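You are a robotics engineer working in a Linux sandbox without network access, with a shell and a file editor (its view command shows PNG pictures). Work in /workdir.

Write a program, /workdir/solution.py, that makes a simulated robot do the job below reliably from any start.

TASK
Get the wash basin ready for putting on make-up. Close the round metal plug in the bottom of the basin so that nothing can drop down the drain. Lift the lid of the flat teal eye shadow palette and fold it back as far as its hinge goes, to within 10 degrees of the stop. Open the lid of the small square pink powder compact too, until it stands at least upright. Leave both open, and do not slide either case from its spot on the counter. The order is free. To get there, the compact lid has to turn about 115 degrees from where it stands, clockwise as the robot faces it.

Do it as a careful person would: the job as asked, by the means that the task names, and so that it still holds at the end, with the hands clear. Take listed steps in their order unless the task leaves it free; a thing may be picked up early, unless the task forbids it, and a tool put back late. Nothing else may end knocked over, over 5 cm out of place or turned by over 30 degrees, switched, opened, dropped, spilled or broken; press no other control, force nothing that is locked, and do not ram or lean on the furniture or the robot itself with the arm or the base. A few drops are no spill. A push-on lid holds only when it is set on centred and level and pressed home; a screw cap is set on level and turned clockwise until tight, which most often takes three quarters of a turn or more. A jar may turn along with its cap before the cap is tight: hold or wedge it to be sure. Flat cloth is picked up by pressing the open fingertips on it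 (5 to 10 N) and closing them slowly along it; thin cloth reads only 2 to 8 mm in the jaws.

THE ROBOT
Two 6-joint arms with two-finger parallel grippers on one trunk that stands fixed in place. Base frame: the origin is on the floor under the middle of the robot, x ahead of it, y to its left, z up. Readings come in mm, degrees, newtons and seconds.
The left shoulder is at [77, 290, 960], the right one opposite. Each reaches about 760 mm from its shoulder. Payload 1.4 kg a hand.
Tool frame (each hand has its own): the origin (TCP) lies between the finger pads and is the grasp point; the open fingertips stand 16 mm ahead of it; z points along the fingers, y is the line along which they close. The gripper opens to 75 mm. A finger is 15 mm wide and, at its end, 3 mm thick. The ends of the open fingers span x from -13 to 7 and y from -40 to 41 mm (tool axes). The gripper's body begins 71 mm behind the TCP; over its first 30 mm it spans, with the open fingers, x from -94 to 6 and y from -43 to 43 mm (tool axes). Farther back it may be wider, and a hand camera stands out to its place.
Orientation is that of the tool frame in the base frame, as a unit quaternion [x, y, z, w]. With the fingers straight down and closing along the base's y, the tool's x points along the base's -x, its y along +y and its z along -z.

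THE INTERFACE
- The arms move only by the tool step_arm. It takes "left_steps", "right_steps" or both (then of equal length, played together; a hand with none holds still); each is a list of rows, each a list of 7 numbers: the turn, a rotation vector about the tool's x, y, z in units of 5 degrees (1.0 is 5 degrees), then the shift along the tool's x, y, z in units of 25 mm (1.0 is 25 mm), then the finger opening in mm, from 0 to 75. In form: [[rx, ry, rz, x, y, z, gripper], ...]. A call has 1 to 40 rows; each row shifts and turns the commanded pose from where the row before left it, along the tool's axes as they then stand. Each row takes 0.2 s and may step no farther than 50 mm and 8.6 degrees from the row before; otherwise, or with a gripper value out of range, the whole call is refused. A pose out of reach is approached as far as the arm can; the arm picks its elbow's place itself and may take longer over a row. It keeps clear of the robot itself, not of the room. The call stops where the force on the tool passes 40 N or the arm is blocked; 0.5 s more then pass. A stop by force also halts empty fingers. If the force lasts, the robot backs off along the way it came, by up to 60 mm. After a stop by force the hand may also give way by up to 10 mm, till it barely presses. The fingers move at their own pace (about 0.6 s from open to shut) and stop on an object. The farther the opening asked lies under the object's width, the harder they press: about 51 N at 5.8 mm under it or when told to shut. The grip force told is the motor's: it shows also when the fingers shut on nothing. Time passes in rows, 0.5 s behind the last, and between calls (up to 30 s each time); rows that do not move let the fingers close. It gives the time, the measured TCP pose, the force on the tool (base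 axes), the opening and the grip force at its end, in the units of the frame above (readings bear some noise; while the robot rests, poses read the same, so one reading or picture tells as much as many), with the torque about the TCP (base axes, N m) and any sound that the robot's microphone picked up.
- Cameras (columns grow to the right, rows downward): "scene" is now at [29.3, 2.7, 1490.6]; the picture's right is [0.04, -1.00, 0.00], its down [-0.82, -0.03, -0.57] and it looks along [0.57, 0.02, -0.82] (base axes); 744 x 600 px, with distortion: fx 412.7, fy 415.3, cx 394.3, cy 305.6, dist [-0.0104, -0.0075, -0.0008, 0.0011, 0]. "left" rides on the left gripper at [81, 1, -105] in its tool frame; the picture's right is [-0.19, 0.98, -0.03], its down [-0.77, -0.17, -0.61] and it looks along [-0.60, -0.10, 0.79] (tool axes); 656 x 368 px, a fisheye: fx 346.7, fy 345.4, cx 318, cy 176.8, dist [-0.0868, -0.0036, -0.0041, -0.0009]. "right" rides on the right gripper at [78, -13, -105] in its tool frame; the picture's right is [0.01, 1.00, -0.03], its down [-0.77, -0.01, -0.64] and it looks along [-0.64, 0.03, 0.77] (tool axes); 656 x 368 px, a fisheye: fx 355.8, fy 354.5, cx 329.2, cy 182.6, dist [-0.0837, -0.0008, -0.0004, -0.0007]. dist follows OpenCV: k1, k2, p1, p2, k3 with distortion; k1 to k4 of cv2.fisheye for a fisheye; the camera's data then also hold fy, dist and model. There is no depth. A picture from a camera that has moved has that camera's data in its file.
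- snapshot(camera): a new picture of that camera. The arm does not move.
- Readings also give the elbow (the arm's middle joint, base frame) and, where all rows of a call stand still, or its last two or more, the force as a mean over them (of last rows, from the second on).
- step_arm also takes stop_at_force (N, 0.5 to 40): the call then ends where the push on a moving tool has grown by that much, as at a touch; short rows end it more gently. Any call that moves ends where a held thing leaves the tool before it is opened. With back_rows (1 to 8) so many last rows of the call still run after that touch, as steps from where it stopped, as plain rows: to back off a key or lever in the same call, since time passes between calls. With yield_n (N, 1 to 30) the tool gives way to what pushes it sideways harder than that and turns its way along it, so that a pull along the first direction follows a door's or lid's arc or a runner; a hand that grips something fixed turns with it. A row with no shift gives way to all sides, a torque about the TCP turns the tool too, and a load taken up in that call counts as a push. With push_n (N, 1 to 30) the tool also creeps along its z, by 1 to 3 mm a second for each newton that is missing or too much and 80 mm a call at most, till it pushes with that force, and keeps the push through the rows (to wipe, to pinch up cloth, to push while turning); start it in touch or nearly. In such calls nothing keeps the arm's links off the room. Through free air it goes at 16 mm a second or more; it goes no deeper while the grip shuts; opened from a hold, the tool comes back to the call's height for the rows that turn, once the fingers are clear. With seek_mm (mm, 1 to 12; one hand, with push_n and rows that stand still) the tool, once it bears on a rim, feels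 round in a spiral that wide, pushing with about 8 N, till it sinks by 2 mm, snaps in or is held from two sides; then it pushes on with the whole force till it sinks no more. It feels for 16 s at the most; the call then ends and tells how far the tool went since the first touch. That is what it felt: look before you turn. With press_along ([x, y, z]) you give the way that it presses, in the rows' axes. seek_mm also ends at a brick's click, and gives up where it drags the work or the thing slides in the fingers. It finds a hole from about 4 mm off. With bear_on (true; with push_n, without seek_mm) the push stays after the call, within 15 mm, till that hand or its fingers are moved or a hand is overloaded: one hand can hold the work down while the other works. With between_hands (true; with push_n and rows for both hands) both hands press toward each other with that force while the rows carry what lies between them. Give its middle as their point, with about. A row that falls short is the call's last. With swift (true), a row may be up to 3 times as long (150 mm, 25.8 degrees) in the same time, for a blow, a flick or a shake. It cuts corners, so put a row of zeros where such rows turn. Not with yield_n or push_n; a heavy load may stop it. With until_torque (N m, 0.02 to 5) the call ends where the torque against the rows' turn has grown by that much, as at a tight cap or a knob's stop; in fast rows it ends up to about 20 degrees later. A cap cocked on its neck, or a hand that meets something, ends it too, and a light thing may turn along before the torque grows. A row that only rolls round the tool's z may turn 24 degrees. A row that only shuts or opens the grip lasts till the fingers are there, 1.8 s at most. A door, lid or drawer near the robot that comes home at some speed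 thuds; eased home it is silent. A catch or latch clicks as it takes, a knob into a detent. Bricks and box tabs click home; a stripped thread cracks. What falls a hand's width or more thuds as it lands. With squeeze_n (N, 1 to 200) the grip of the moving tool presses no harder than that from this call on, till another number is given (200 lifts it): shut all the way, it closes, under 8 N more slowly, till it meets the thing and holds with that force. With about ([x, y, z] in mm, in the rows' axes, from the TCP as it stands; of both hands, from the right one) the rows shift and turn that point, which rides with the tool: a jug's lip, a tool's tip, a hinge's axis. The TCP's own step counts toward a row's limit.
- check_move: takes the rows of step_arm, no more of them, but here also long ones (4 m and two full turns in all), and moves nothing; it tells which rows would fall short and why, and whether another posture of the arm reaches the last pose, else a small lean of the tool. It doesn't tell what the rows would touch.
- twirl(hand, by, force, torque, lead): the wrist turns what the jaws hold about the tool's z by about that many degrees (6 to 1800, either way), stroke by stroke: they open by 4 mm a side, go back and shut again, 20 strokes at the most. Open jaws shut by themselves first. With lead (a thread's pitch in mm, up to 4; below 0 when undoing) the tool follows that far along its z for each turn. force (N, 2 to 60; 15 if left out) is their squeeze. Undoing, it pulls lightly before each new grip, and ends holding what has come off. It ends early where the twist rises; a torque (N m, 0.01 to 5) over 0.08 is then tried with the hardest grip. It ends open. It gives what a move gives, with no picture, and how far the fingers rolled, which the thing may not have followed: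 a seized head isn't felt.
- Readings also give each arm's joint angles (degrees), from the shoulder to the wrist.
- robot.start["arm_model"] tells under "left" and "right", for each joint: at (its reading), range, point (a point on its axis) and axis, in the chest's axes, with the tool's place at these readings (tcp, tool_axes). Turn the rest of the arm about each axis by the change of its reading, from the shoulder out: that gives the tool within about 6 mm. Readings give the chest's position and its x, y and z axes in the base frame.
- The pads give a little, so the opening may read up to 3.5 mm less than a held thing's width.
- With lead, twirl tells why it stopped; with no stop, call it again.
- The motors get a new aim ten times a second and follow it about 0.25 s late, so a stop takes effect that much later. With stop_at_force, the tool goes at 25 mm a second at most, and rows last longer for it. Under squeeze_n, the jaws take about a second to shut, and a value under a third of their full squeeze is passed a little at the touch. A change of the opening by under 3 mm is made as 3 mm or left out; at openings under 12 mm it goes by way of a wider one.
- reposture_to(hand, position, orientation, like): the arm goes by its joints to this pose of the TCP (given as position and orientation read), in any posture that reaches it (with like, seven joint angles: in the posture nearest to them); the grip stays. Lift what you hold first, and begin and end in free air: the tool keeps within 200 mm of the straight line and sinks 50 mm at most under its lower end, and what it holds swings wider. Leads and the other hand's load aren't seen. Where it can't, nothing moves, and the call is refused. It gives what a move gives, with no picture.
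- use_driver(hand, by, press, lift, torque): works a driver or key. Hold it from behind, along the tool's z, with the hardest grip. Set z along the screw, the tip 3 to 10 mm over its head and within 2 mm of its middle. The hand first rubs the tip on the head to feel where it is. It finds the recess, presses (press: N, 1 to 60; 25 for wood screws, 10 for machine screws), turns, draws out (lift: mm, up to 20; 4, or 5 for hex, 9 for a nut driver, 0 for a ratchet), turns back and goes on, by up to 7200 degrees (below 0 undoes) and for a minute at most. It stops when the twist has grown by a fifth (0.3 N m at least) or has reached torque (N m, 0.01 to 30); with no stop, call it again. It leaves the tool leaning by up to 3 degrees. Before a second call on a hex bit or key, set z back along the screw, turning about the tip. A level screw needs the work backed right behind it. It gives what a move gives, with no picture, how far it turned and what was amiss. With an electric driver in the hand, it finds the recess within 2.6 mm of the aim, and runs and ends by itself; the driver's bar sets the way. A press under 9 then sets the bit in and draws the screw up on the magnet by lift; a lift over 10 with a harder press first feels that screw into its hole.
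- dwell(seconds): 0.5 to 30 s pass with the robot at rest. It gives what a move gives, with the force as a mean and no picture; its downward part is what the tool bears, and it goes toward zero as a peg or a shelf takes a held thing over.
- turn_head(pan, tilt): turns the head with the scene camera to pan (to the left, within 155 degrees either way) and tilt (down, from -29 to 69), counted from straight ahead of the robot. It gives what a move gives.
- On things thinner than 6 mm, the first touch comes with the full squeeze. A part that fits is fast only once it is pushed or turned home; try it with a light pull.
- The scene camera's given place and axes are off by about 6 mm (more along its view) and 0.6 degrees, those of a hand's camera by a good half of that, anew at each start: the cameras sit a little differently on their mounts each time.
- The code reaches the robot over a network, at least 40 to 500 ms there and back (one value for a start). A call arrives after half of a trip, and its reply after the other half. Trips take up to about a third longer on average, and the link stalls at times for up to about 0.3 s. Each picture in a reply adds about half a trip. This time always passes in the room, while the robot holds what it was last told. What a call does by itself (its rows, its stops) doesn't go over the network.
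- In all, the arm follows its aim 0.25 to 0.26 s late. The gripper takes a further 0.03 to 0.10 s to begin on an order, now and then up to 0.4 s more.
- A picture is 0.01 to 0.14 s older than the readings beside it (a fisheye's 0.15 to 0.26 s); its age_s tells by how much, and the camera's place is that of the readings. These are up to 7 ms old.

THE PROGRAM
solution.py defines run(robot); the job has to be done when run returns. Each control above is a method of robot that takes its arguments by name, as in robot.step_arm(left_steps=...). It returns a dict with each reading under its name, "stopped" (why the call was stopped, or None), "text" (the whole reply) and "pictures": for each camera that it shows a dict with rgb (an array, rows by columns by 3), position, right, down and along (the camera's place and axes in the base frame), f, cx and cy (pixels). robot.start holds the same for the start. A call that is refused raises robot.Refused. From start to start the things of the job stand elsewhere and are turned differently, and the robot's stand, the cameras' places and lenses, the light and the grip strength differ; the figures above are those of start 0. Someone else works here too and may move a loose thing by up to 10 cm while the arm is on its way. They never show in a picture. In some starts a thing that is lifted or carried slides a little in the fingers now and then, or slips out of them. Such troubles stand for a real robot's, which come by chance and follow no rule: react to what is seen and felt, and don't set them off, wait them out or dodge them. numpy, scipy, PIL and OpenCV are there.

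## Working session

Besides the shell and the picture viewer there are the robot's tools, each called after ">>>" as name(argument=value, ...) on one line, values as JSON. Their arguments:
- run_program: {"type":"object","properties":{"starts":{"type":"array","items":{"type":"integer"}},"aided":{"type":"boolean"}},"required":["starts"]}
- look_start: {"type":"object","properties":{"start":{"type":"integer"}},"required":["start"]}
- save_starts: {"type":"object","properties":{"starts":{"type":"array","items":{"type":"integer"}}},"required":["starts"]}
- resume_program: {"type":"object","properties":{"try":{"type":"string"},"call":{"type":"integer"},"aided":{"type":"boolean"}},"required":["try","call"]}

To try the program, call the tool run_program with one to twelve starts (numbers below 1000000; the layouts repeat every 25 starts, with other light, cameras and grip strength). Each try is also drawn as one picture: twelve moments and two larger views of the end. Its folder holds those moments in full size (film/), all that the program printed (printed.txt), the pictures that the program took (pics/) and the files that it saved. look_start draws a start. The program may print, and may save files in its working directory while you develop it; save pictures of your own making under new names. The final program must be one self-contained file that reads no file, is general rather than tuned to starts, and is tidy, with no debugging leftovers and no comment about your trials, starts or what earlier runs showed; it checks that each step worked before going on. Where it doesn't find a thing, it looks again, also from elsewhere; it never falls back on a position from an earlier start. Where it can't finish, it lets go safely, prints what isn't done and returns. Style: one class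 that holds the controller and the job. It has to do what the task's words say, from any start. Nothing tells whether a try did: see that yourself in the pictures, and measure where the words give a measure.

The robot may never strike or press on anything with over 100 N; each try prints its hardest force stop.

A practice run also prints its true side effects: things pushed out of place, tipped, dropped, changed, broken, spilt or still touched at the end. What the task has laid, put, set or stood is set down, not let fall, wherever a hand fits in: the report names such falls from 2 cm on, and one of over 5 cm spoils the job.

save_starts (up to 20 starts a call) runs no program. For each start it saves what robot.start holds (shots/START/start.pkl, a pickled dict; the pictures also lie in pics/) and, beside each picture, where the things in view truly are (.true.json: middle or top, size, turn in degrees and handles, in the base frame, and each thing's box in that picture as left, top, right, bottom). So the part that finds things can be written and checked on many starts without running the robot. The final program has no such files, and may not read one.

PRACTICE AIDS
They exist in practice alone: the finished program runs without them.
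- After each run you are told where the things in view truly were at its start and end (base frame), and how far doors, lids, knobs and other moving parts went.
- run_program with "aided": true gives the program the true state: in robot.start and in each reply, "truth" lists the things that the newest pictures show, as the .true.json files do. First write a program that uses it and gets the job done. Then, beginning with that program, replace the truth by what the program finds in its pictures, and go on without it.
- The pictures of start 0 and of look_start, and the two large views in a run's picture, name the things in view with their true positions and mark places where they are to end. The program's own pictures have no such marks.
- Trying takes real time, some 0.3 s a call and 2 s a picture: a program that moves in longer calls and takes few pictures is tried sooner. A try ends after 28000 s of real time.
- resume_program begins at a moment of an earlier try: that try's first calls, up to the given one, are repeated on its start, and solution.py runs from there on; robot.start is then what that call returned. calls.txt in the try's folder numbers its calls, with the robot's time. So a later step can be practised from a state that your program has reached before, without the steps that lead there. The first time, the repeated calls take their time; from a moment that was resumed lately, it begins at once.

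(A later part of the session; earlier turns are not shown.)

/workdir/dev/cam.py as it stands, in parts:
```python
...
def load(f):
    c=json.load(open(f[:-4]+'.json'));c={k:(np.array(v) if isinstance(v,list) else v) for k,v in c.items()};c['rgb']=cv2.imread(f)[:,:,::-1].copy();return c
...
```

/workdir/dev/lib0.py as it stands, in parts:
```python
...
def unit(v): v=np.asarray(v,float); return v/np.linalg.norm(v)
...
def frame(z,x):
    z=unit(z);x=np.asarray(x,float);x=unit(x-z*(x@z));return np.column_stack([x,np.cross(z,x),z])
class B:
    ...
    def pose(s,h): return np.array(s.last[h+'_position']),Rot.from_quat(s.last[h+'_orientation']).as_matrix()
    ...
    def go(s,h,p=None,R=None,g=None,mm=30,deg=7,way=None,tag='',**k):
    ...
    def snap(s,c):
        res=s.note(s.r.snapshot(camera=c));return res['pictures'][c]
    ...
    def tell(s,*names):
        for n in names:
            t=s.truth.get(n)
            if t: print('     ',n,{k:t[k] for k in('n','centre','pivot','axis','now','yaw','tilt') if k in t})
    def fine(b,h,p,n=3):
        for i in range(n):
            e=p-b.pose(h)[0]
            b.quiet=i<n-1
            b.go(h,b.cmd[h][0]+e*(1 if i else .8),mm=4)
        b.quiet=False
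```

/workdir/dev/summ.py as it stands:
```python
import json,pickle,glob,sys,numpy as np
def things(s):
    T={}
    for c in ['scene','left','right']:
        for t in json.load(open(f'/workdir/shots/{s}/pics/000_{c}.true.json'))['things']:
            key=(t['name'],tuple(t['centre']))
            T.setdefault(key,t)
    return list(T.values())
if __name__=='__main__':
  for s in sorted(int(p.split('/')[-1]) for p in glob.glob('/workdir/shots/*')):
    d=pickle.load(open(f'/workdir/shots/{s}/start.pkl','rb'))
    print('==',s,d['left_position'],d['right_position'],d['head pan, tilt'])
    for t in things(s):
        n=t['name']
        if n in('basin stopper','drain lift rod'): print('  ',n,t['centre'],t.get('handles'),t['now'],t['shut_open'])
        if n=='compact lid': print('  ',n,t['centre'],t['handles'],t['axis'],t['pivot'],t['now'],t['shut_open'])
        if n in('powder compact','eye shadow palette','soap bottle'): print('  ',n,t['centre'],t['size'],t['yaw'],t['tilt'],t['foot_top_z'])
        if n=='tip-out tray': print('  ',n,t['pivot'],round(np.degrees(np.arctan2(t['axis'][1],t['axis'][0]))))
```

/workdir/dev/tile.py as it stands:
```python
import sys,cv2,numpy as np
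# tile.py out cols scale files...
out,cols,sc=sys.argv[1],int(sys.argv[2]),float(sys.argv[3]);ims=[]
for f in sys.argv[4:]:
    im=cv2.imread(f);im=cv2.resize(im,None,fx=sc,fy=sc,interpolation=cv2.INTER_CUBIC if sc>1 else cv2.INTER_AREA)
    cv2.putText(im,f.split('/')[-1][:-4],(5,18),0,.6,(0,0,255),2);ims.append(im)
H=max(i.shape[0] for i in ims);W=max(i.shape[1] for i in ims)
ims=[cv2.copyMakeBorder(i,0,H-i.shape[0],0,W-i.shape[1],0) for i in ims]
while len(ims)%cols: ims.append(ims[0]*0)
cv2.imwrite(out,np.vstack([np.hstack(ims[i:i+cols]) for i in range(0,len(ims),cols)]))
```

View /workdir/dev/t.png

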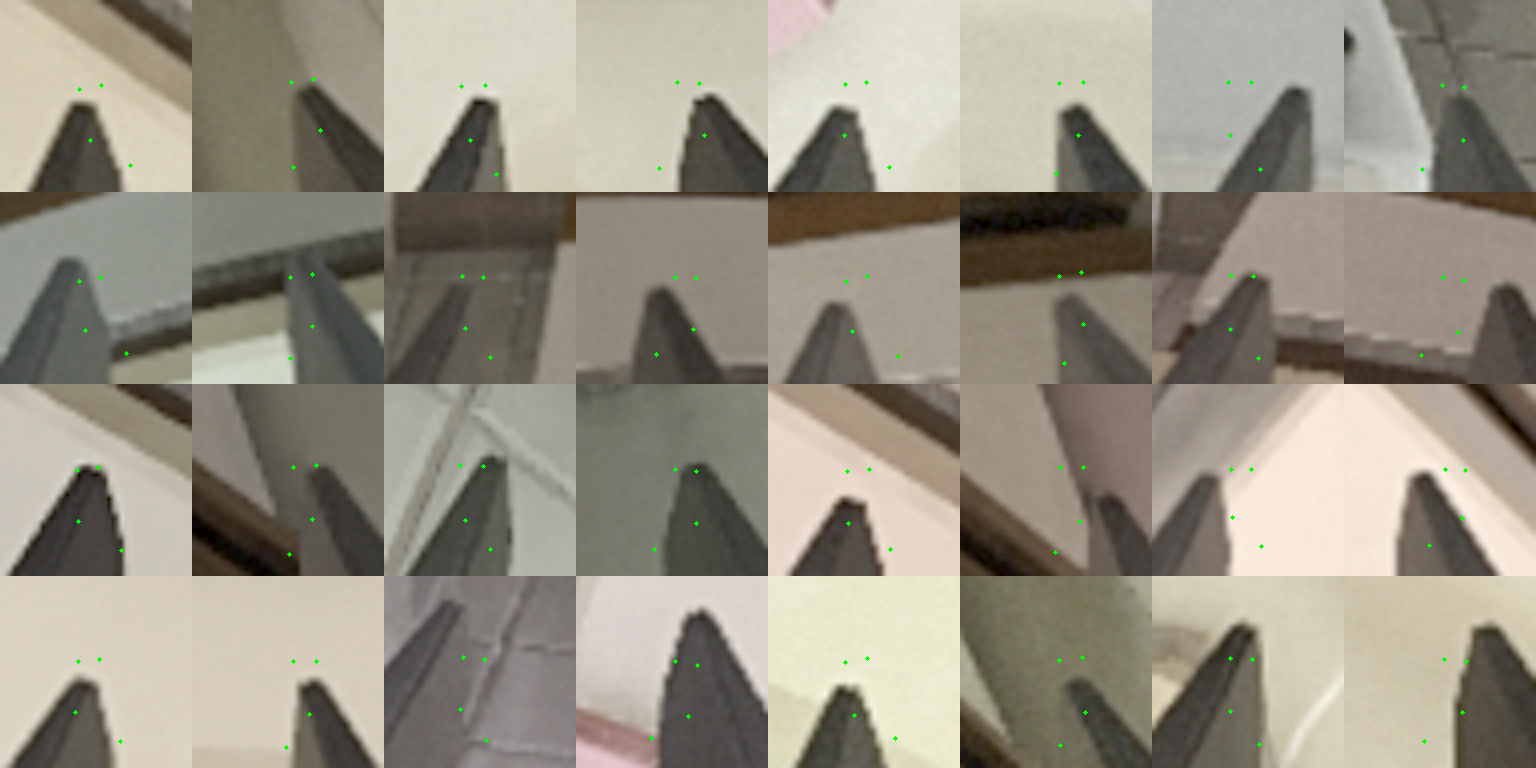

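```bash
cd /workdir; cat > dev/vis0.py <<'E'
from scipy.optimize import least_squares
from scipy.ndimage import map_coordinates
def camR(c):
    M=np.column_stack([c['right'],c['down'],c['along']]);u,_,v=np.linalg.svd(M);return u@v
def projc(c,X):
    d=c['dist']
    if c['model']=='fisheye':
        r=np.hypot(X[...,0],X[...,1])+1e-9;th=np.arctan2(r,X[...,2]);t2=th*th
        s=th*(1+t2*(d[0]+t2*(d[1]+t2*(d[2]+t2*d[3]))))/r;x,y=X[...,0]*s,X[...,1]*s
    else:
        a,b=X[...,0]/X[...,2],X[...,1]/X[...,2];r2=a*a+b*b;k=1+r2*(d[0]+r2*(d[1]+r2*d[4]))
        x=a*k+2*d[2]*a*b+d[3]*(r2+2*a*a);y=b*k+d[2]*(r2+2*b*b)+2*d[3]*a*b
    return np.stack([c['f']*x+c['cx'],c['fy']*y+c['cy']],-1)
def sample(im,uv):
    uv=uv.astype(np.float32);return cv2.remap(im,uv[...,0],uv[...,1],cv2.INTER_LINEAR,borderMode=cv2.BORDER_REPLICATE)
TIP=np.array([5.5,38.7,16.])
def find_tip(c,guess):
    g=cv2.GaussianBlur(c['rgb'].astype(np.float32).max(2),(0,0),.6);S=4
    x0,y0=guess-22
    xs,ys=np.meshgrid(x0+np.arange(44*S)/S,y0+np.arange(56*S)/S)
    w=sample(g,np.stack([xs,ys],-1));lo=np.percentile(w,4);hi=np.median(w[:25*S])
    for it in range(2):
        n,lab,st,_=cv2.connectedComponentsWithStats((w<(lo+hi)/2).astype(np.uint8))
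        m=lab==1+np.argmax(st[1:,4]);top=np.nonzero(m.sum(1)>=2*S)[0][0]
        col=np.nonzero(m[top:top+3*S])[1].mean()
        hi=np.median(w[max(0,top-5*S):max(1,top-2*S),max(0,int(col)-4*S):int(col)+4*S])
    return np.array([x0+col/S,y0+top/S])
def calib(c,p,R,g):
    Rc=R.T@camR(c);pc=R.T@(c['position']-p)
    T=np.array([[TIP[0],-(g/2+1.2),TIP[2]],[TIP[0],g/2+1.2,TIP[2]]])
    uv=np.array([find_tip(c,q) for q in projc(c,(T-pc)@Rc)])
    f=lambda x:np.r_[(projc(c,(T-pc-x[:3])@Rot.from_rotvec(x[3:]).as_matrix()@Rc)-uv).ravel()/.4,x[:3]/2.5,x[3:]/.005]
    r=least_squares(f,np.zeros(6),x_scale=[1,1,1,.003,.003,.003]);x=r.x
    print('calib',x[:3],np.degrees(x[3:]),r.fun[:4])
    return pc+x[:3],Rot.from_rotvec(x[3:]).as_matrix()@Rc
def rbox(lo,hi,r):
    a=np.radians([0,30,60,90]);d=np.array([[np.cos(e)*np.cos(t),np.cos(e)*np.sin(t),np.sin(e)] for e in a[:3] for t in a]+[[0,0,1]])
    c=(np.array(lo)+hi)/2;h=(np.array(hi)-lo)/2-r
    return np.vstack([c+(h+r*d)*[i,j,k] for i in(-1,1) for j in(-1,1) for k in(-1,1)])
def chroma(rgb,kind):
    f=cv2.GaussianBlur(rgb.astype(np.float32),(0,0),.7);L=np.log(f+12)
    return L[...,0]+L[...,2]-2*L[...,1] if kind=='clid' else (L[...,1]+L[...,2])/2-L[...,0]
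def rim(X,n=120):
    z=unit(X.mean(0));F=frame(z,[1,0,0]);Y=X@F;q=(Y[:,:2]/Y[:,2:]*1000).astype(np.float32)
    idx=cv2.convexHull(q,returnPoints=False)[:,0];idx=np.r_[idx,idx[0]]
    s=np.r_[0,np.cumsum(np.linalg.norm(np.diff(q[idx],axis=0),axis=1))];t=np.linspace(0,s[-1],n,endpoint=False)
    k=np.searchsorted(s,t,'right')-1;w=((t-s[k])/(s[k+1]-s[k]))[:,None]
    return idx[k],idx[k+1],w
def fit_cam(c,P,kind,dbg=None):
    """true camera pose from the known case points P"""
    p0,R0=np.array(c['position']),camR(c);ch=chroma(c['rgb'],kind);rgb=c['rgb'].astype(np.float32)
    cen=P.mean(0)
    def cam(x):
        E=Rot.from_rotvec(x[3:]).as_matrix();return cen+E@(p0-cen)+x[:3],E@R0
    x=np.zeros(6)
    for reach in(36,20,10,5,4):
        p,R=cam(x);X=(P-p)@R;i,j,w=rim(X);Q=P[i]*(1-w)+P[j]*w
        uv=projc(c,(Q-p)@R);tg=projc(c,(Q+(P[j]-P[i])*.01-p)@R)-uv;tg/=np.linalg.norm(tg,axis=1)[:,None]
        nr=np.c_[tg[:,1],-tg[:,0]];nr*=np.sign(((uv-uv.mean(0))*nr).sum(1))[:,None]
        t=np.arange(-reach-4,reach+4.1,.5);pts=uv[:,None]+nr[:,None]*t[:,None]
        pr=sample(ch,pts);col=sample(rgb,pts)
        sc=np.cumsum(np.clip((pr-.15)/.1,-1,1),1);k=np.argmax(sc,1)
        ok=(k>=8)&(k<len(t)-9);e=np.zeros(len(uv))
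        for m in np.nonzero(ok)[0]:
            kk=k[m];a=pr[m,kk-6:kk-3].mean();b=pr[m,kk+5:kk+8].mean();q=pts[m,kk]
            if col[m,kk+5:kk+8].max()<.45*col[m,kk-6:kk-3].max() or a-b<.2 or q.min()<3 or q[0]>rgb.shape[1]-4 or q[1]>rgb.shape[0]-4: ok[m]=False;continue
            e[m]=t[kk-4]-.25+.5*np.clip((pr[m,kk-4:kk+6]-b)/(a-b),0,1).sum()
        tgt=(uv+nr*e[:,None])[ok];Qo=Q[ok];no=nr[ok]
        def f(x):
            p,R=cam(x);r=((projc(c,(Qo-p)@R)-tgt)*no).sum(1)/max(.7,reach/8)
            return np.r_[np.sign(r)*np.sqrt(np.log1p(r*r)),x[:3]/8,x[3:]/.06]
        r=least_squares(f,x,x_scale=[1,1,1,.01,.01,.01]);x=r.x
    if dbg is not None:
        p,R=cam(x);dbg.append((tgt,projc(c,(Q-p)@R)))
    return (*cam(x),x,ok.sum(),np.median(np.abs(r.fun[:-6]))*.7)
def case_points(lid,W,D,Hb,Hl,z0):
    c=np.array(lid['centre']);a=unit(np.array(lid['axis'])*[1,1,0]);n=np.cross(Z,a);F=np.column_stack([a,n,Z])
    return rbox([-W/2,-D/2,0],[W/2,D/2,Hb+Hl],2.5)@F.T+[c[0],c[1],z0]
E
cat > dev/o4.py <<'E'
exec(open('lib0.py').read());exec(open('vis0.py').read())
from cam import load
lid={"centre": [321.0, -77.5, 814.0],"axis": [-0.994, -0.107, 0.0]}
for Hl in(7,8,9,10):
  P=case_points(lid,64,59,11.8,Hl,797);ims=[]
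  for k in(5,7,9,20):
    c=load(f'../runs/004_start0/pics/{k:03d}_right.png');dbg=[]
    p,R,x,n,e=fit_cam(c,P,'clid',dbg);print(Hl,k,x[:3],np.degrees(x[3:]),n,round(e,2))
    p0=dbg[0][1].mean(0);x0,y0=int(p0[0]-110),max(0,int(p0[1]-80));S=3
    im=cv2.resize(c['rgb'][y0:y0+160,x0:x0+220,::-1],None,fx=S,fy=S,interpolation=cv2.INTER_CUBIC)
    for pts,col in zip(dbg[0],[(255,0,0),(0,255,0)]):
        for p in pts: cv2.circle(im,tuple(((p-[x0,y0]+.5)*S).astype(int)),1,col,-1)
    ims.append(im)
  if Hl==9: cv2.imwrite('t.png',np.vstack([np.hstack(ims[:2]),np.hstack(ims[2:])]))
E
cd dev; python3 o4.py
```

```text
7 5 [ 5.86 -7.88 -1.41] [ 1.27 -1.67  0.63] 108 0.22
7 7 [ 6.38 -6.14 -0.83] [ 1.05 -1.61  0.56] 105 0.25
7 9 [ 5.02 -5.31 -2.72] [-1.09 -1.02  0.75] 113 0.23
7 20 [ 0.42 -7.33 -1.39] [-2.24 -1.59  0.38] 66 0.14
8 5 [ 5.87 -8.28 -0.55] [ 2.43 -1.62  0.62] 109 0.26
8 7 [ 6.4  -6.64  0.25] [ 1.97 -1.58  0.48] 104 0.28
8 9 [ 5.08 -5.9  -1.72] [-0.21 -1.07  0.54] 114 0.23
8 20 [ 0.39 -7.31 -0.39] [-2.26 -1.62  0.35] 66 0.12
9 5 [ 5.89 -8.68  0.34] [ 3.43 -1.57  0.49] 110 0.27
9 7 [ 6.41 -7.11  1.27] [ 2.79 -1.46  0.48] 104 0.3
9 9 [ 5.12 -6.38 -0.88] [ 0.72 -1.05  0.49] 114 0.31
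9 20 [ 0.45 -7.27  0.51] [-2.25 -1.76  0.37] 69 0.14
10 5 [ 5.93 -9.28  1.32] [ 4.47 -1.45  0.47] 108 0.29
10 7 [ 6.44 -7.58  2.13] [ 3.95 -1.29  0.55] 106 0.29
10 9 [ 5.2  -6.8  -0.12] [ 1.74 -0.99  0.34] 115 0.29
10 20 [ 0.43 -7.25  1.61] [-2.27 -1.52  0.38] 64 0.13
```

View /workdir/dev/t.png

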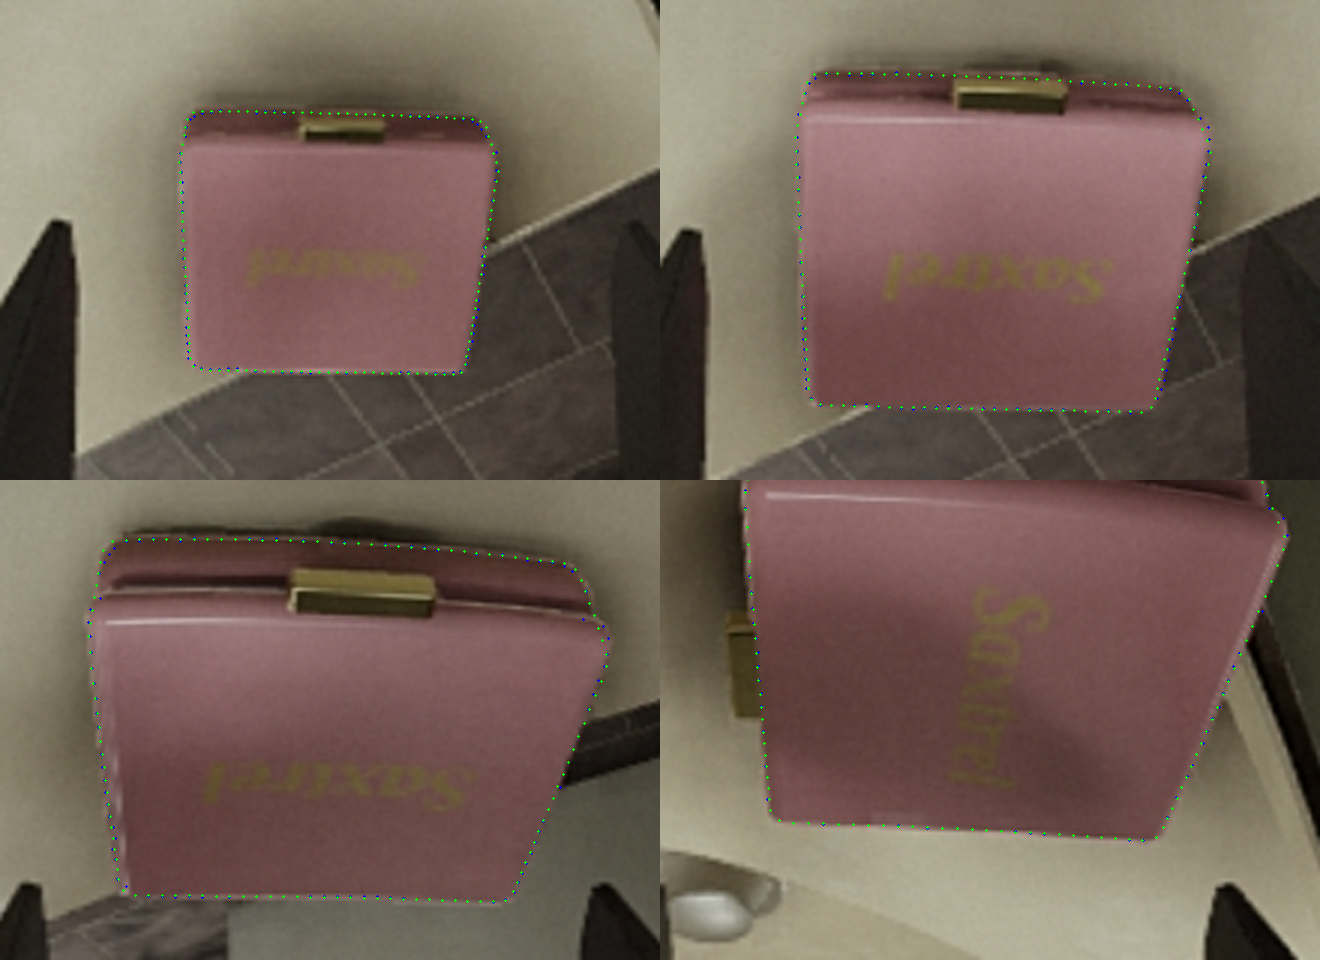

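```bash
cd /workdir; cat > dev/lib1.py <<'E'
class V(B):
    cal={}
    def calibrate(b,h):
        c=b.snap(h);b.cal[h]=calib(c,*b.pose(h),b.last[h+'_gripper_width'])
    def see(b,h,kind):
        """true tool pose"""
        c=b.snap(h);base=b.truth['powder compact' if kind=='clid' else 'eye shadow palette'];W,D,Hb=base['size']
        lid=dict(b.truth[kind]);z0=lid['centre'][2]-Hb-5.2
        P=case_points(lid,W,D,Hb,8.3,z0)
        p,R,x,n,e=fit_cam(c,P,kind);pc,Rc=b.cal[h];Rt=R@Rc.T;pt=p-Rt@pc
        pm,Rm=b.pose(h);cc,nn,aa,hd,pv=b.lid(kind);tip=pt+Rt@[5.5,0,16]-cc
        print('   see',n,round(e,2),'true-read',pt-pm,np.degrees(Rot.from_matrix(Rt@Rm.T).as_rotvec()),'tip a,n,z',np.array([tip@aa,tip@nn,tip[2]]))
        return pt,Rt
    def servo(b,h,kind,anz,tp=(5.5,0,16),n=4,tol=.9):
        for i in range(n):
            pt,Rt=b.see(h,kind);cc,nn,aa,hd,pv=b.lid(kind)
            e=cc+aa*anz[0]+nn*anz[1]+Z*anz[2]-(pt+Rt@tp)
            if np.linalg.norm(e)<tol: break
            b.fine(h,b.pose(h)[0]+e)
E
cat > dev/e4.py <<'E'
def run(robot):
    b=V(robot);h='left'
    b.go('right',[250,-330,1000])
    c,n,a,hd,pv=b.lid('clid')
    R=frame(-Z,-n)
    b.go(h,hd+Z*80,R);b.calibrate(h)
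    b.go(h,g=34)
    b.servo(h,'clid',[0,40,20],n=1)
    b.servo(h,'clid',[0,38,-5],n=2)
    b.servo(h,'clid',[0,30.5,-5])
    b.go(h,g=0,squeeze_n=10);b.snap(h);b.tell('clid','powder compact')
    c0=b.cmd[h][0].copy()
    for up in(10,14,18,22,26):
        b.go(h,c0+Z*up,mm=2);b.snap(h);b.tell('clid','powder compact')
    b.go(h,c0,mm=2)
    b.go(h,g=34)
    b.go(h,c0+Z*35+n*10)
    print('\n'*2000)
E
cat dev/lib0.py dev/vis0.py dev/lib1.py dev/e4.py > solution.py
```

```text
(no output)
```

>>> run_program(starts=[0], aided=true)

```text
start 0: the program ran to its end; ended at 59 s after 47 calls; force stops 0; side effects: compact on the floor; compact was pushed out of place; compact was dropped, not set down; picture: runs/008_start0/film.png
truly, at the start (base frame, mm): basin stopper middle [588.0, -122.0, 700.0], slid to 14.0 (shut 0.0, open 14.0); compact lid middle [731.0, 101.0, 814.0], turned to -0.0 degrees (shut 0.0, open 115.0); compact lid middle [321.0, -78.0, 814.0], turned to -0.0 degrees (shut 0.0, open 115.0); powder compact middle [321.0, -77.0, 803.0], turned 6.0 degrees; soap pump middle [504.0, -322.0, 972.0], slid to -0.0 (shut 0.0, open 12.0); soap bottle middle [500.0, -328.0, 875.0], turned -155.0 degrees; small rubber duck middle [571.0, -343.0, 1058.0], turned -171.0 degrees; bath soap box middle [526.0, -393.0, 1054.0], turned -141.0 degrees; tip-out tray middle [490.0, 59.0, 664.0], turned to -0.0 degrees (shut 0.0, open 40.0); cold basin tap middle [621.0, -293.0, 846.0], turned to 0.0 degrees (shut 0.0, open 120.0); toothbrush middle [619.0, -344.0, 1129.0], turned -51.0 degrees; drain lift rod middle [674.0, -271.0, 869.0], slid to -0.0 (shut 0.0, open 20.0); hot basin tap middle [706.0, -223.0, 846.0], turned to 0.0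 degrees (shut 0.0, open 120.0)
truly, at the end (base frame, mm): basin stopper middle [588.0, -122.0, 700.0], slid to 14.0 (shut 0.0, open 14.0); compact lid middle [731.0, 101.0, 814.0], turned to -0.0 degrees (shut 0.0, open 115.0); compact lid middle [465.0, 145.0, 19.0], turned to -0.0 degrees (shut 0.0, open 115.0); soap pump middle [504.0, -322.0, 972.0], slid to -0.0 (shut 0.0, open 12.0); soap bottle middle [500.0, -328.0, 875.0], turned -155.0 degrees; bath soap box middle [526.0, -393.0, 1054.0], turned -141.0 degrees; tip-out tray middle [490.0, 59.0, 664.0], turned to -0.0 degrees (shut 0.0, open 40.0); small rubber duck middle [571.0, -343.0, 1058.0], turned -171.0 degrees; cold basin tap middle [621.0, -293.0, 846.0], turned to 0.0 degrees (shut 0.0, open 120.0); sprayer trigger middle [245.0, -504.0, 684.0], turned to -0.0 degrees (shut 0.0, open 9.0); bidet sprayer middle [275.0, -525.0, 664.0], turned 129.0 degrees; flush lever middle [121.0, -500.0, 684.0], turned to -0.0 degrees (shut 0.0, open 32.0); drain lift rod middle [674.0, -271.0, 869.0], slid to -0.0 (shut 0.0, open 20.0); toothbrush middle [619.0, -344.0, 1129.0], turned -51.0 degrees; hot basin tap middle [706.0, -223.0, 846.0], turned to 0.0 degrees (shut 0.0, open 120.0); toilet roll middle [363.0, -352.0, 533.0], turned 129.0 degrees
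truly, parts that move: basin stopper slides from 0 (shut) to 14 (open) mm: 14 at the start, 14 to 14 on the way, 14 at the end; compact lid turns from 0 (shut) to 115 (open) degrees: -0 at the start, -0 to -0 on the way, -0 at the end; compact lid turns from 0 (shut) to 115 (open) degrees: -0 at the start, -0 to -0 on the way, -0 at the end; soap pump slides from 0 (shut) to 12 (open) mm: -0 at the start, -0 to -0 on the way, -0 at the end; tip-out tray turns from 0 (shut) to 40 (open) degrees: -0 at the start, -0 to -0 on the way, -0 at the end; cold basin tap turns from 0 (shut) to 120 (open) degrees: 0 at the start, 0 to 0 on the way, 0 at the end; drain lift rod slides from 0 (shut) to 20 (open) mm: -0 at the start, -0 to -0 on the way, -0 at the end; hot basin tap turns from 0 (shut) to 120 (open) degrees: 0 at the start, 0 to 0 on the way, 0 at the end
: [465.0, 145.0, 19.0], 'pivot': [440.0, 160.0, 15.0], 'axis': [-0.52, -0.85, 0.0], 'now': -0.0}
      powder compact {'n': 33, 'centre': [311.0, -59.0, 803.0], 'yaw': 18.0, 'tilt': 0}
45  t 56.7 p [331.2 -88.5 834.4] err [-17.  149.2 123. ] [-1.9 -0.8 14. ] F [2.8, -5.7, 0.6] g 0.0 None
46  t 58.0 p [330.6 -87.6 832.3] err [-17.6 150.1 120.9] [-1.6 -0.6 14. ] F [1.6, -4.4, 2.1] g 33.8 None
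47  t 59.3 p [333.6 -95.4 870.8] err [-15.8 152.2 124.4] [-2.4 -1.4 14.4] F [1.9, -2.9, 0.2] g 33.8 None
```

```bash
cd /workdir; head -18 runs/008_start0/printed.txt | cut -c1-200
```

```text
1  t 2.1 p [ 252.9 -332.   999.2] err [ 2.9 -2.  -0.8] [-0.7 -0.1 -0.1] F [3.5, -0.2, 2.6] g 74.9 None
2  t 5.2 p [319.5 -65.6 913.2] err [-4.5 43.4 19.2] [-0.7 -0.3 14.4] F [-3.3, 6.8, -0.8] g 74.9 None
calib [-2.3  0.2  4.8] [-0.1  0.   0.2] [ 0.2 -0.3 -0.2  0.3]
4  t 7.1 p [320.5 -67.5 913.5] err [-3.5 41.5 19.5] [-0.5 -0.2 14.4] F [0.1, 0.4, 0.8] g 34.6 None
   see 119 0.26 true-read [-5.6 -1.9 -0.4] [-6.5 -0.5  3.5] tip a,n,z [  6.8 -12.4  82.5]
8  t 13.2 p [330.9 -88.6 875.3] err [-11.5 134.   99.6] [-1.2 -0.8 14.3] F [-0.8, 3.2, 0.7] g 34.6 None
   see 88 0.23 true-read [-3.9 -8.  -1.9] [-5.5 -0.6  3.3] tip a,n,z [-2.6 15.8 42.8]
12  t 19.2 p [ 330.2 -108.1  833.2] err [-10.4 149.5 126.7] [-2.1 -0.8 13.9] F [0.0, 1.3, 1.4] g 34.6 None
   see 41 0.12 true-read [ -2.4 -14.4   1.6] [-4.3 -1.1  3.5] tip a,n,z [-0.  44.6  4.3]
16  t 23.7 p [ 329.5 -103.2  820.9] err [-12.7 147.7 119.5] [-1.9 -0.9 13.9] F [5.4, -8.3, 1.6] g 34.6 None
   see 40 0.14 true-read [-8.9 -4.5 -3.5] [-3.4 -3.   3.2] tip a,n,z [  4.3  30.8 -13.1]
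20  t 28.2 p [ 335.6 -102.2  825.8] err [-12.3 150.1 125. ] [-1.9 -1.2 13.9] F [3.3, -7.3, 0.0] g 34.6 None
   see 43 0.11 true-read [-8.3 -0.1 -3.9] [-3.4 -1.1  3.4] tip a,n,z [-2.7 28.6 -8.6]
24  t 32.3 p [ 334.5 -104.4  836.5] err [ -9.  150.8 127.2] [-2.2 -1.4 13.8] F [-3.8, 7.3, -0.4] g 34.6 None
   see 55 0.16 true-read [ -4.2 -10.4  -2.7] [-3.8 -1.2  3.4] tip a,n,z [-3.5 41.7  3.2]
28  t 36.9 p [326.8 -93.  829.7] err [-15.1 150.7 117. ] [-1.4 -0.5 13.6] F [-5.1, 8.2, -0.3] g 34.6 None
   see 57 0.11 true-read [-7.9 -6.9 -1.3] [-3.4 -2.   4.1] tip a,n,z [ 4.  34.4 -2. ]
32  t 40.7 p [329.4 -87.4 826.2] err [-18.8 150.3 114.8] [-1.3 -0.4 13.9] F [1.1, -3.9, -1.3] g 34.6 None
```

```bash
cd /workdir; cat >> dev/lib1.py <<'E'
    def show(s,h,tag,res):
        B.show(s,h,tag,res)
        for l in res['text'].split('\n'):
            if not l.startswith(('left_','right_','time_s','chest','head')) and 'allow a turn' not in l: print('   TEXT',l)
E
cat > dev/e4.py <<'E'
def run(robot):
    b=V(robot);h='right'
    print(robot.check_move(left_steps=[[0,0,0,0,-8,0,75],[0,0,0,0,-8,0,75],[0,0,0,0,-8,0,75]]))
    print(robot.check_move(left_steps=[[0,0,0,-20,0,0,75]])['text'])
    print(robot.check_move(left_steps=[[0,0,0,-1,0,0,75]])['text'])
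    c,n,a,hd,pv=b.lid('clid')
    R=frame(-Z,-n)
    b.go(h,hd+Z*80,R);b.calibrate(h)
    p0=c+Z*45
    log=[]
    for d in(a,n,Z):
        for s in(15,0,-4,-8,-12,-16,-12,-8,-4,0):
            b.quiet=True;b.go(h,p0+d*s,mm=5)
            t=b.see(h,'clid');log.append((b.cmd[h],b.pose(h),t,b.last[h+'_joint angles']))
    b.quiet=False
    pickle.dump(log,open('log.pkl','wb'))
    b.go(h,g=44)
    b.servo(h,'clid',[0,38,20],n=1)
    b.servo(h,'clid',[0,36,-3],n=2)
    b.servo(h,'clid',[0,27,-4])
    b.go(h,g=0,squeeze_n=10);b.snap(h);b.tell('clid','powder compact')
    c0=b.cmd[h][0].copy()
    for up in(10,14,18,22,26):
        b.go(h,c0+Z*up,mm=2);b.snap(h);b.tell('clid','powder compact')
    b.go(h,c0,mm=2)
    b.go(h,g=34)
    b.go(h,c0+Z*35+n*10)
    print('\n'*2000)
E
cat dev/lib0.py dev/vis0.py dev/lib1.py dev/e4.py > solution.py
```

```text
(no output)
```

>>> run_program(starts=[20], aided=true)

```text
start 20: the program ran to its end; ended at 80 s after 102 calls; force stops 0; side effects: none; picture: runs/009_start20/film.png
truly, at the start (base frame, mm): basin stopper middle [558.0, -75.0, 695.0], slid to 14.0 (shut 0.0, open 14.0); compact lid middle [651.0, 222.0, 808.0], turned to -0.0 degrees (shut 0.0, open 115.0); compact lid middle [282.0, -99.0, 806.0], turned to -0.0 degrees (shut 0.0, open 115.0); bath soap box middle [509.0, -349.0, 1049.0], turned -138.0 degrees; soap pump middle [473.0, -282.0, 967.0], slid to -0.0 (shut 0.0, open 12.0); soap bottle middle [467.0, -286.0, 869.0], turned -173.0 degrees; small rubber duck middle [551.0, -296.0, 1053.0], turned -168.0 degrees; sprayer trigger middle [232.0, -472.0, 679.0], turned to -0.0 degrees (shut 0.0, open 9.0); framed picture middle [111.0, -728.0, 915.0], turned -138.0 degrees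; bidet sprayer middle [263.0, -492.0, 659.0], turned 132.0 degrees; body lotion bottle middle [68.0, -667.0, 834.0], turned -150.0 degrees; flush lever middle [108.0, -474.0, 679.0], turned to -0.0 degrees (shut 0.0, open 32.0); tip-out tray middle [452.0, 101.0, 659.0], turned to -0.0 degrees (shut 0.0, open 40.0); eye shadow palette middle [651.0, 222.0, 798.0], turned 173.0 degrees; powder compact middle [282.0, -100.0, 797.0], turned 129.0 degrees; toothbrush middle [599.0, -296.0, 1124.0], turned -48.0 degrees
truly, at the end (base frame, mm): basin stopper middle [558.0, -75.0, 695.0], slid to 14.0 (shut 0.0, open 14.0); compact lid middle [651.0, 222.0, 808.0], turned to -0.0 degrees (shut 0.0, open 115.0); compact lid middle [284.0, -96.0, 806.0], turned to -0.0 degrees (shut 0.0, open 115.0); powder compact middle [283.0, -97.0, 797.0], turned 129.0 degrees; soap bottle middle [467.0, -286.0, 869.0], turned -173.0 degrees; soap pump middle [473.0, -282.0, 967.0], slid to -0.0 (shut 0.0, open 12.0); tip-out tray middle [452.0, 101.0, 659.0], turned to -0.0 degrees (shut 0.0, open 40.0); cold basin tap middle [599.0, -245.0, 841.0], turned to 0.0 degrees (shut 0.0, open 120.0); eye shadow palette middle [651.0, 222.0, 798.0], turned 173.0 degrees; drain lift rod middle [651.0, -220.0, 864.0], slid to -0.0 (shut 0.0, open 20.0); hot basin tap middle [681.0, -171.0, 841.0], turned to 0.0 degrees (shut 0.0, open 120.0); bathroom light switch middle [623.0, 347.0, 1197.0], turned to 50.0 degrees (shut 0.0, open 50.0); small rubber duck middle [551.0, -296.0, 1053.0], turned -168.0 degrees; fan switch middle [658.0, 308.0, 1188.0], turned to -0.0 degrees (shut 0.0, open 50.0); bath soap box middle [509.0, -349.0, 1049.0], turned -138.0 degrees; toilet roll middle [343.0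, -315.0, 528.0], turned 132.0 degrees
truly, parts that move: basin stopper slides from 0 (shut) to 14 (open) mm: 14 at the start, 14 to 14 on the way, 14 at the end; compact lid turns from 0 (shut) to 115 (open) degrees: -0 at the start, -0 to -0 on the way, -0 at the end; compact lid turns from 0 (shut) to 115 (open) degrees: -0 at the start, -0 to -0 on the way, 0 at the end; soap pump slides from 0 (shut) to 12 (open) mm: -0 at the start, -0 to -0 on the way, -0 at the end; sprayer trigger turns from 0 (shut) to 9 (open) degrees: -0 at the start, -0 to -0 on the way, -0 at the end; flush lever turns from 0 (shut) to 32 (open) degrees: -0 at the start, -0 to -0 on the way, -0 at the end; tip-out tray turns from 0 (shut) to 40 (open) degrees: -0 at the start, -0 to -0 on the way, -0 at the end; cold basin tap turns from 0 (shut) to 120 (open) degrees: 0 at the start, 0 to 0 on the way, 0 at the end
entre': [281.0, -100.0, 829.0], 'pivot': [261.0, -116.0, 826.0], 'axis': [0.63, -0.77, 0.0], 'now': 0.0}
      powder compact {'n': 97, 'centre': [281.0, -100.0, 820.0], 'yaw': 129.0, 'tilt': 0}
97  t 77.9 p [309.7 -84.  823.9] err [1.6 1.1 3.6] [ 0.4 -0.5  0.1] F [-0.1, -0.6, 1.2] g 13.6 None
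98  t 79.0 p [309.8 -84.1 823.9] err [1.7 1.  3.6] [ 0.4 -0.5  0.1] F [-0.2, -0.1, 1.3] g 33.9 None
99  t 80.0 p [313.1 -81.3 848.7] err [-2.8 -2.5 -6.6] [-0.8  0.8  0.1] F [-1.4, -1.9, -3.9] g 33.9 None
```

```bash
cd /workdir; grep -v '^$' runs/009_start20/printed.txt | sed 's/.pivot.*now/now/' | cut -c1-420 | awk 'NR<5||NR>34'; python3 - <<'E'
import pickle,numpy as np
np.set_printoptions(precision=1,suppress=True,linewidth=200,floatmode='fixed',sign=' ')
for cmd,me,tr,q in pickle.load(open('runs/009_start20/log.pkl','rb')):
    t=np.array([5.5,0,16]);print(me[0]-cmd[0],tr[0]+tr[1]@t-me[0]-me[1]@t,q)
E
```

```text
{'stopped': None, 'text': 'left hand would fall short: row 2, 3 (row 2: joint 4 at its end (1 is at the shoulder); short by 192.0 mm and 0.0 degrees; no clear posture reaches the last pose from here)', 'left hand would fall short': 'row 2, 3 (row 2: joint 4 at its end (1 is at the shoulder); short by 192.0 mm and 0.0 degrees; no clear posture reaches the last pose from here)', 'truth': [{'name': 'basin stopper', 'cen
left hand would fall short: row 1 (row 1: joint 4 at its end (1 is at the shoulder); short by 394.0 mm and 0.0 degrees; no clear posture reaches the last pose from here)
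every row is in reach
1  t 3.8 p [299.5 -87.9 885.1] err [-3.5 -4.9 -0.9] [ 0.   0.3 -0.3] F [-0.7, -0.5, -0.3] g 74.9 None
   see 120 0.23 true-read [-8.7  3.   3. ] [ 6.1 -9.1  1.4] tip a,n,z [ -9.2 -10.3  26.5]
63  t 44.6 p [279.6 -99.5 847.2] err [-2.4 -0.5 -3.8] [-0.5  0.7 -0. ] F [-0.5, 0.9, -1.2] g 44.1 None
   see 116 0.2 true-read [-9.5  3.7  2.5] [ 6.  -9.7  1.5] tip a,n,z [-9.5 -9.7 26.9]
67  t 49.9 p [322.8 -77.3 840.2] err [-2.8  0.2  0.7] [-0.   0.1 -0. ] F [-0.2, 0.9, 0.9] g 44.1 None
   see 98 0.36 true-read [ 0.4 11.8 -1.4] [-1.9  2.8  2.4] tip a,n,z [-0.  46.6 17.2]
71  t 54.0 p [312.9 -85.5 817.5] err [-2.  -0.2 -2.4] [-0.2  0.3 -0. ] F [-0.9, -1.8, -1.6] g 44.1 None
   see 103 0.21 true-read [-4.5  7.7  2.8] [ 1.9 -5.1  1. ] tip a,n,z [ 0.7 29.8 -2.1]
75  t 57.2 p [316.5 -81.4 816.6] err [-2.6 -1.   1.7] [-0.2  0.2  0.1] F [-3.5, -3.6, 0.9] g 44.1 None
   see 99 0.3 true-read [-3.4  6.6  2.6] [ 4.5 -3.   0.9] tip a,n,z [ 0.4 35.3 -3.2]
79  t 60.6 p [310.4 -86.3 815.1] err [ 0.8 -0.2 -3.3] [-0.2  0.3  0.1] F [2.7, 3.0, -1.6] g 44.1 None
   see 92 0.14 true-read [-3.4  7.1  1.7] [ 1.3 -3.9  0.9] tip a,n,z [ 0.8 27.4 -5.5]
83  t 63.5 p [309.4 -86.4 816.5] err [ 1.3 -1.3 -3.8] [-0.2  0.3  0.1] F [3.0, 1.2, -1.2] g 44.1 None
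   see 97 0.17 true-read [-3.2  7.   1.7] [ 1.8 -4.1  0.8] tip a,n,z [ 0.4 26.7 -4.1]
85  t 66.7 p [308.  -86.6 817.8] err [-0.1 -1.5 -2.5] [-0.3  0.4  0.1] F [2.9, 2.1, -0.1] g 13.6 None
      clid {'n': 87, 'centre': [282.0, -99.0, 806.0], now': 0.0}
      powder compact {'n': 87, 'centre': [282.0, -99.0, 797.0], 'yaw': 129.0, 'tilt': 0}
87  t 68.7 p [306.  -88.3 823.4] err [-2.1 -3.2 -6.9] [-0.6  0.5  0.2] F [-0.1, -0.5, -3.1] g 13.6 None
      clid {'n': 89, 'centre': [280.0, -101.0, 812.0], now': 0.0}
      powder compact {'n': 89, 'centre': [280.0, -101.0, 803.0], 'yaw': 129.0, 'tilt': 0}
89  t 70.1 p [305.6 -88.3 827.1] err [-2.5 -3.2 -7.2] [-0.6  0.5  0.2] F [0.2, -0.2, -3.7] g 13.6 None
      clid {'n': 91, 'centre': [280.0, -101.0, 816.0], now': 0.0}
      powder compact {'n': 91, 'centre': [280.0, -101.0, 807.0], 'yaw': 129.0, 'tilt': 0}
91  t 71.5 p [305.7 -88.5 831.4] err [-2.4 -3.4 -6.9] [-0.6  0.5  0.1] F [-0.3, -1.0, -2.7] g 13.6 None
      clid {'n': 93, 'centre': [280.0, -101.0, 820.0], now': 0.0}
      powder compact {'n': 93, 'centre': [280.0, -101.0, 811.0], 'yaw': 129.0, 'tilt': 0}
93  t 72.8 p [305.9 -88.3 834.9] err [-2.2 -3.2 -7.4] [-0.6  0.5  0.2] F [0.2, -0.3, -2.9] g 13.6 None
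      clid {'n': 95, 'centre': [280.0, -101.0, 823.0], now': 0.0}
      powder compact {'n': 95, 'centre': [280.0, -101.0, 815.0], 'yaw': 129.0, 'tilt': 0}
95  t 74.3 p [306.7 -87.4 840.2] err [-1.4 -2.3 -6.1] [-0.6  0.5  0.2] F [2.1, 0.7, -2.4] g 13.6 None
      clid {'n': 97, 'centre': [281.0, -100.0, 829.0], now': 0.0}
      powder compact {'n': 97, 'centre': [281.0, -100.0, 820.0], 'yaw': 129.0, 'tilt': 0}
97  t 77.9 p [309.7 -84.  823.9] err [1.6 1.1 3.6] [ 0.4 -0.5  0.1] F [-0.1, -0.6, 1.2] g 13.6 None
98  t 79.0 p [309.8 -84.1 823.9] err [1.7 1.  3.6] [ 0.4 -0.5  0.1] F [-0.2, -0.1, 1.3] g 33.9 None
99  t 80.0 p [313.1 -81.3 848.7] err [-2.8 -2.5 -6.6] [-0.8  0.8  0.1] F [-1.4, -1.9, -3.9] g 33.9 None
[-2.4  1.4 -2.8] [-7.1  5.7  1.3] [39.7, 22.5, 0.0, 108.7, 49.5, 90.0, 0.8]
[-0.6 -1.8 -2.2] [-6.1  4.3  1.3] [41.6, 22.3, 0.0, 108.8, 49.5, 90.0, 2.7]
[-1.3 -1.7 -2.2] [-5.8  4.2  2.1] [42.3, 22.3, 0.0, 108.8, 49.5, 90.0, 3.3]
[-1.7 -1.7 -2.3] [-6.2  4.1  2.8] [43.1, 22.2, 0.0, 108.9, 49.5, 90.0, 4.1]
[-1.6 -2.4 -2.3] [-6.4  4.3  2.8] [43.6, 22.2, 0.0, 108.9, 49.5, 90.0, 4.7]
[-2.0 -2.0 -1.8] [-6.5  3.9  2.8] [44.4, 22.2, 0.0, 108.9, 49.5, 90.0, 5.4]
[-3.5  0.2 -1.7] [-7.7  4.8  2.5] [44.1, 22.2, 0.0, 108.8, 49.5, 90.0, 5.3]
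[-3.8  0.9 -2.0] [-7.8  5.4  2.8] [43.6, 22.2, 0.0, 108.8, 49.5, 90.0, 4.8]
[-3.3  1.0 -2.1] [-7.4  5.3  3.0] [42.9, 22.2, 0.0, 108.8, 49.5, 90.0, 4.1]
[-2.9  1.1 -1.8] [-7.5  5.7  2.1] [42.2, 22.3, 0.0, 108.7, 49.5, 90.0, 3.3]
[-1.8  1.4  0.5] [-7.8  5.3  4.0] [41.9, 24.5, 0.0, 104.8, 50.6, 90.0, 3.1]
[-0.7  1.2 -1.9] [-7.1  4.7  2.1] [42.0, 22.7, 0.0, 108.1, 49.9, 90.0, 3.1]
[-0.8  1.3 -1.7] [-6.5  4.7  1.8] [42.0, 21.9, 0.0, 109.2, 49.6, 90.0, 3.1]
[-1.0  1.0 -1.0] [-6.2  4.7  1.1] [42.0, 21.0, 0.0, 110.3, 49.3, 90.0, 3.0]
[-0.5  0.7 -2.0] [-6.2  4.7  1.1] [42.0, 20.3, 0.0, 111.5, 48.8, 90.0, 3.0]
[-0.6  0.6 -1.6] [-5.7  4.8  1.1] [42.0, 19.5, 0.0, 112.6, 48.5, 90.0, 3.0]
[-3.4 -1.9 -1.3] [-5.9  4.8  1.4] [42.0, 19.4, 0.0, 112.5, 48.6, 90.0, 3.0]
[-1.5  0.1  1.3] [-6.6  4.7  1.9] [42.0, 19.7, 0.0, 111.3, 48.6, 90.0, 3.0]
[-1.5  0.0  1.4] [-7.1  4.7  1.7] [41.9, 20.5, 0.0, 110.2, 49.0, 90.0, 3.0]
[-1.3  1.1  0.7] [-7.0  4.5  2.5] [42.0, 21.4, 0.0, 109.1, 49.2, 90.0, 3.1]
[-2.7 -1.0 -5.6] [-8.4  4.1  1.3] [41.9, 21.3, 0.0, 107.3, 52.4, 90.0, 3.0]
[ 0.5  2.5  4.1] [-7.7  4.3  2.8] [42.0, 21.4, 0.0, 108.2, 49.9, 90.0, 3.1]
[ 0.1  2.5  2.8] [-6.8  4.8  3.2] [42.0, 21.9, 0.0, 108.8, 48.8, 90.0, 3.1]
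[-0.1  2.7  3.4] [-6.0  5.0  2.9] [42.1, 22.3, 0.0, 109.2, 48.1, 90.0, 3.1]
[-0.1  3.1  3.9] [-5.5  5.2  3.0] [42.2, 22.6, 0.0, 109.7, 47.1, 90.0, 3.1]
[-0.3  2.5  4.0] [-5.7  5.5  2.9] [42.0, 22.9, 0.0, 110.2, 46.4, 90.0, 3.1]
[-1.2  1.0  0.3] [-5.8  5.9  2.7] [42.0, 22.9, 0.0, 110.2, 46.8, 90.0, 3.1]
[-2.5 -0.9 -2.7] [-6.1  6.1  1.7] [41.9, 22.9, 0.0, 110.1, 47.5, 90.0, 3.0]
[-3.3 -1.4 -4.8] [-6.2  5.7  1.4] [41.9, 22.8, 0.0, 109.7, 48.3, 90.0, 3.1]
[-3.4 -0.3 -4.8] [-6.0  4.6  2.2] [42.1, 22.5, 0.0, 109.1, 49.2, 90.0, 3.1]
```

```bash
cd /workdir
cat > dev/lib2.py <<'E'
SG={'left':-1,'right':1}
LIM=np.array([[-148,173],[-88,118],[2,175],[-88,88],[2,178],[-118,118]],float)
def rz(a): c,s=np.cos(a),np.sin(a);return np.array([[c,-s,0],[s,c,0],[0,0,1]])
def ry(a): c,s=np.cos(a),np.sin(a);return np.array([[c,0,s],[0,1,0],[-s,0,c]])
def rx(a): c,s=np.cos(a),np.sin(a);return np.array([[1,0,0],[0,c,-s],[0,s,c]])
T0=np.array([[0,0,1],[0,1,0],[-1,0,0.]])
def fk(h,q):
    s=SG[h];q=np.radians(q);P=[];A=[]
    p=np.array([60,-300*s,960.]);P.append(p);A.append(Z*s);R=rz(s*q[0])
    p=p+R@[20,0,0];P.append(p);A.append(R[:,1]);R=R@ry(q[1])
    p=p+R@[0,0,264];P.append(p);A.append(R[:,1]);R=R@ry(q[2]-np.pi/2)
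    p=p+R@[245,0,60];P.append(p);A.append(R[:,1]);R=R@ry(q[3])
    p=p+R@[74,0,0];P.append(p);A.append(-s*R[:,2]);R=R@rz(-s*(q[4]-np.pi/2))
    P.append(p);A.append(s*R[:,0]);R=R@rx(s*q[5])
    p=p+R@[166.3,0,-44];P=np.array(P);A=np.array(A)
    return p,R@T0,np.vstack([np.cross(A,p-P).T,A.T]),P
def ik(h,p,R):
    s=SG[h];H=R@T0.T;W=p-H@[166.3,0,-44]-[60,-300*s,960.]
    yaw=np.arctan2(W[1],W[0]);L=rz(yaw).T@H;z=L[:,0]
    pitch=np.arctan2(-z[2],z[0]);wy=np.arcsin(z[1]);M=(ry(pitch)@rz(wy)).T@L;roll=np.arctan2(M[2,1],M[1,1])
    r=np.hypot(W[0],W[1])-20-74*np.cos(pitch);u=W[2]+74*np.sin(pitch)
    l2=np.hypot(245,60);d=np.hypot(r,u);cb=(d*d-264**2-l2*l2)/(2*264*l2)
    bend=np.arccos(cb) if abs(cb)<=1 else np.nan
    q2=np.arctan2(r,u)-np.arctan2(l2*np.sin(bend),264+l2*np.cos(bend));q3=bend+np.arctan2(60,245)
    return np.degrees([s*yaw,q2,q3,pitch-q2-q3+np.pi/2,np.pi/2-s*wy,s*roll])
LOG=[]
class W(V):
    def go(s,h,*a,**k):
        r=V.go(s,h,*a,**k)
        LOG.append(dict(h=h,cmd=s.cmd[h],pose=s.pose(h),q=np.delete(r[h+'_joint angles'],2),F=r[h+'_contact_force'],T=r[h+'_torque'],n=s.n-1));return r
    def end(s):
        pickle.dump(LOG,open('log.pkl','wb'));print('\n'.join(['.']*12))
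E
cat > dev/e5.py <<'E'
def run(robot):
    b=W(robot);h='right';rng=np.random.default_rng(0)
    b.go(h,[330,-150,930],frame(-Z,[-1,-.5,0]))
    q0=ik(h,*b.cmd[h]);print(q0,b.last['right_joint angles'])
    b.quiet=True
    for i in range(30):
        p,R,_,_=fk(h,q0+rng.uniform(-1,1,6)*[2,2,2,3,3,3]);b.go(h,way=[(p,R)]*4,mm=5,deg=2)
    q=q0.copy()
    for sg in(1,-1,1):
      for i in range(12):
        q+=sg*.2;p,R,_,_=fk(h,q);b.go(h,way=[(p,R)]*4,mm=5,deg=2)
    b.quiet=False
    b.go(h,[520,-100,900],frame([1,.4,-1.3],[-1,-.4,0]));q0=ik(h,*b.cmd[h]);b.quiet=True
    for i in range(20):
        p,R,_,_=fk(h,q0+rng.uniform(-1,1,6)*[2,2,2,3,3,3]);b.go(h,way=[(p,R)]*4,mm=5,deg=2)
    b.quiet=False
    b.go(h,[330,-150,930],frame(-Z,[-1,-.5,0]))
    r=b.go(h,[330,-150,930],frame(-Z,[0,1,0]));r=b.go(h,[330,-150,930],frame(-Z,[1,1,0]));print(r['text'][-700:]);b.go(h)
    b.end()
E
cat dev/lib0.py dev/vis0.py dev/lib1.py dev/lib2.py dev/e5.py > solution.py
```

```text
(no output)
```

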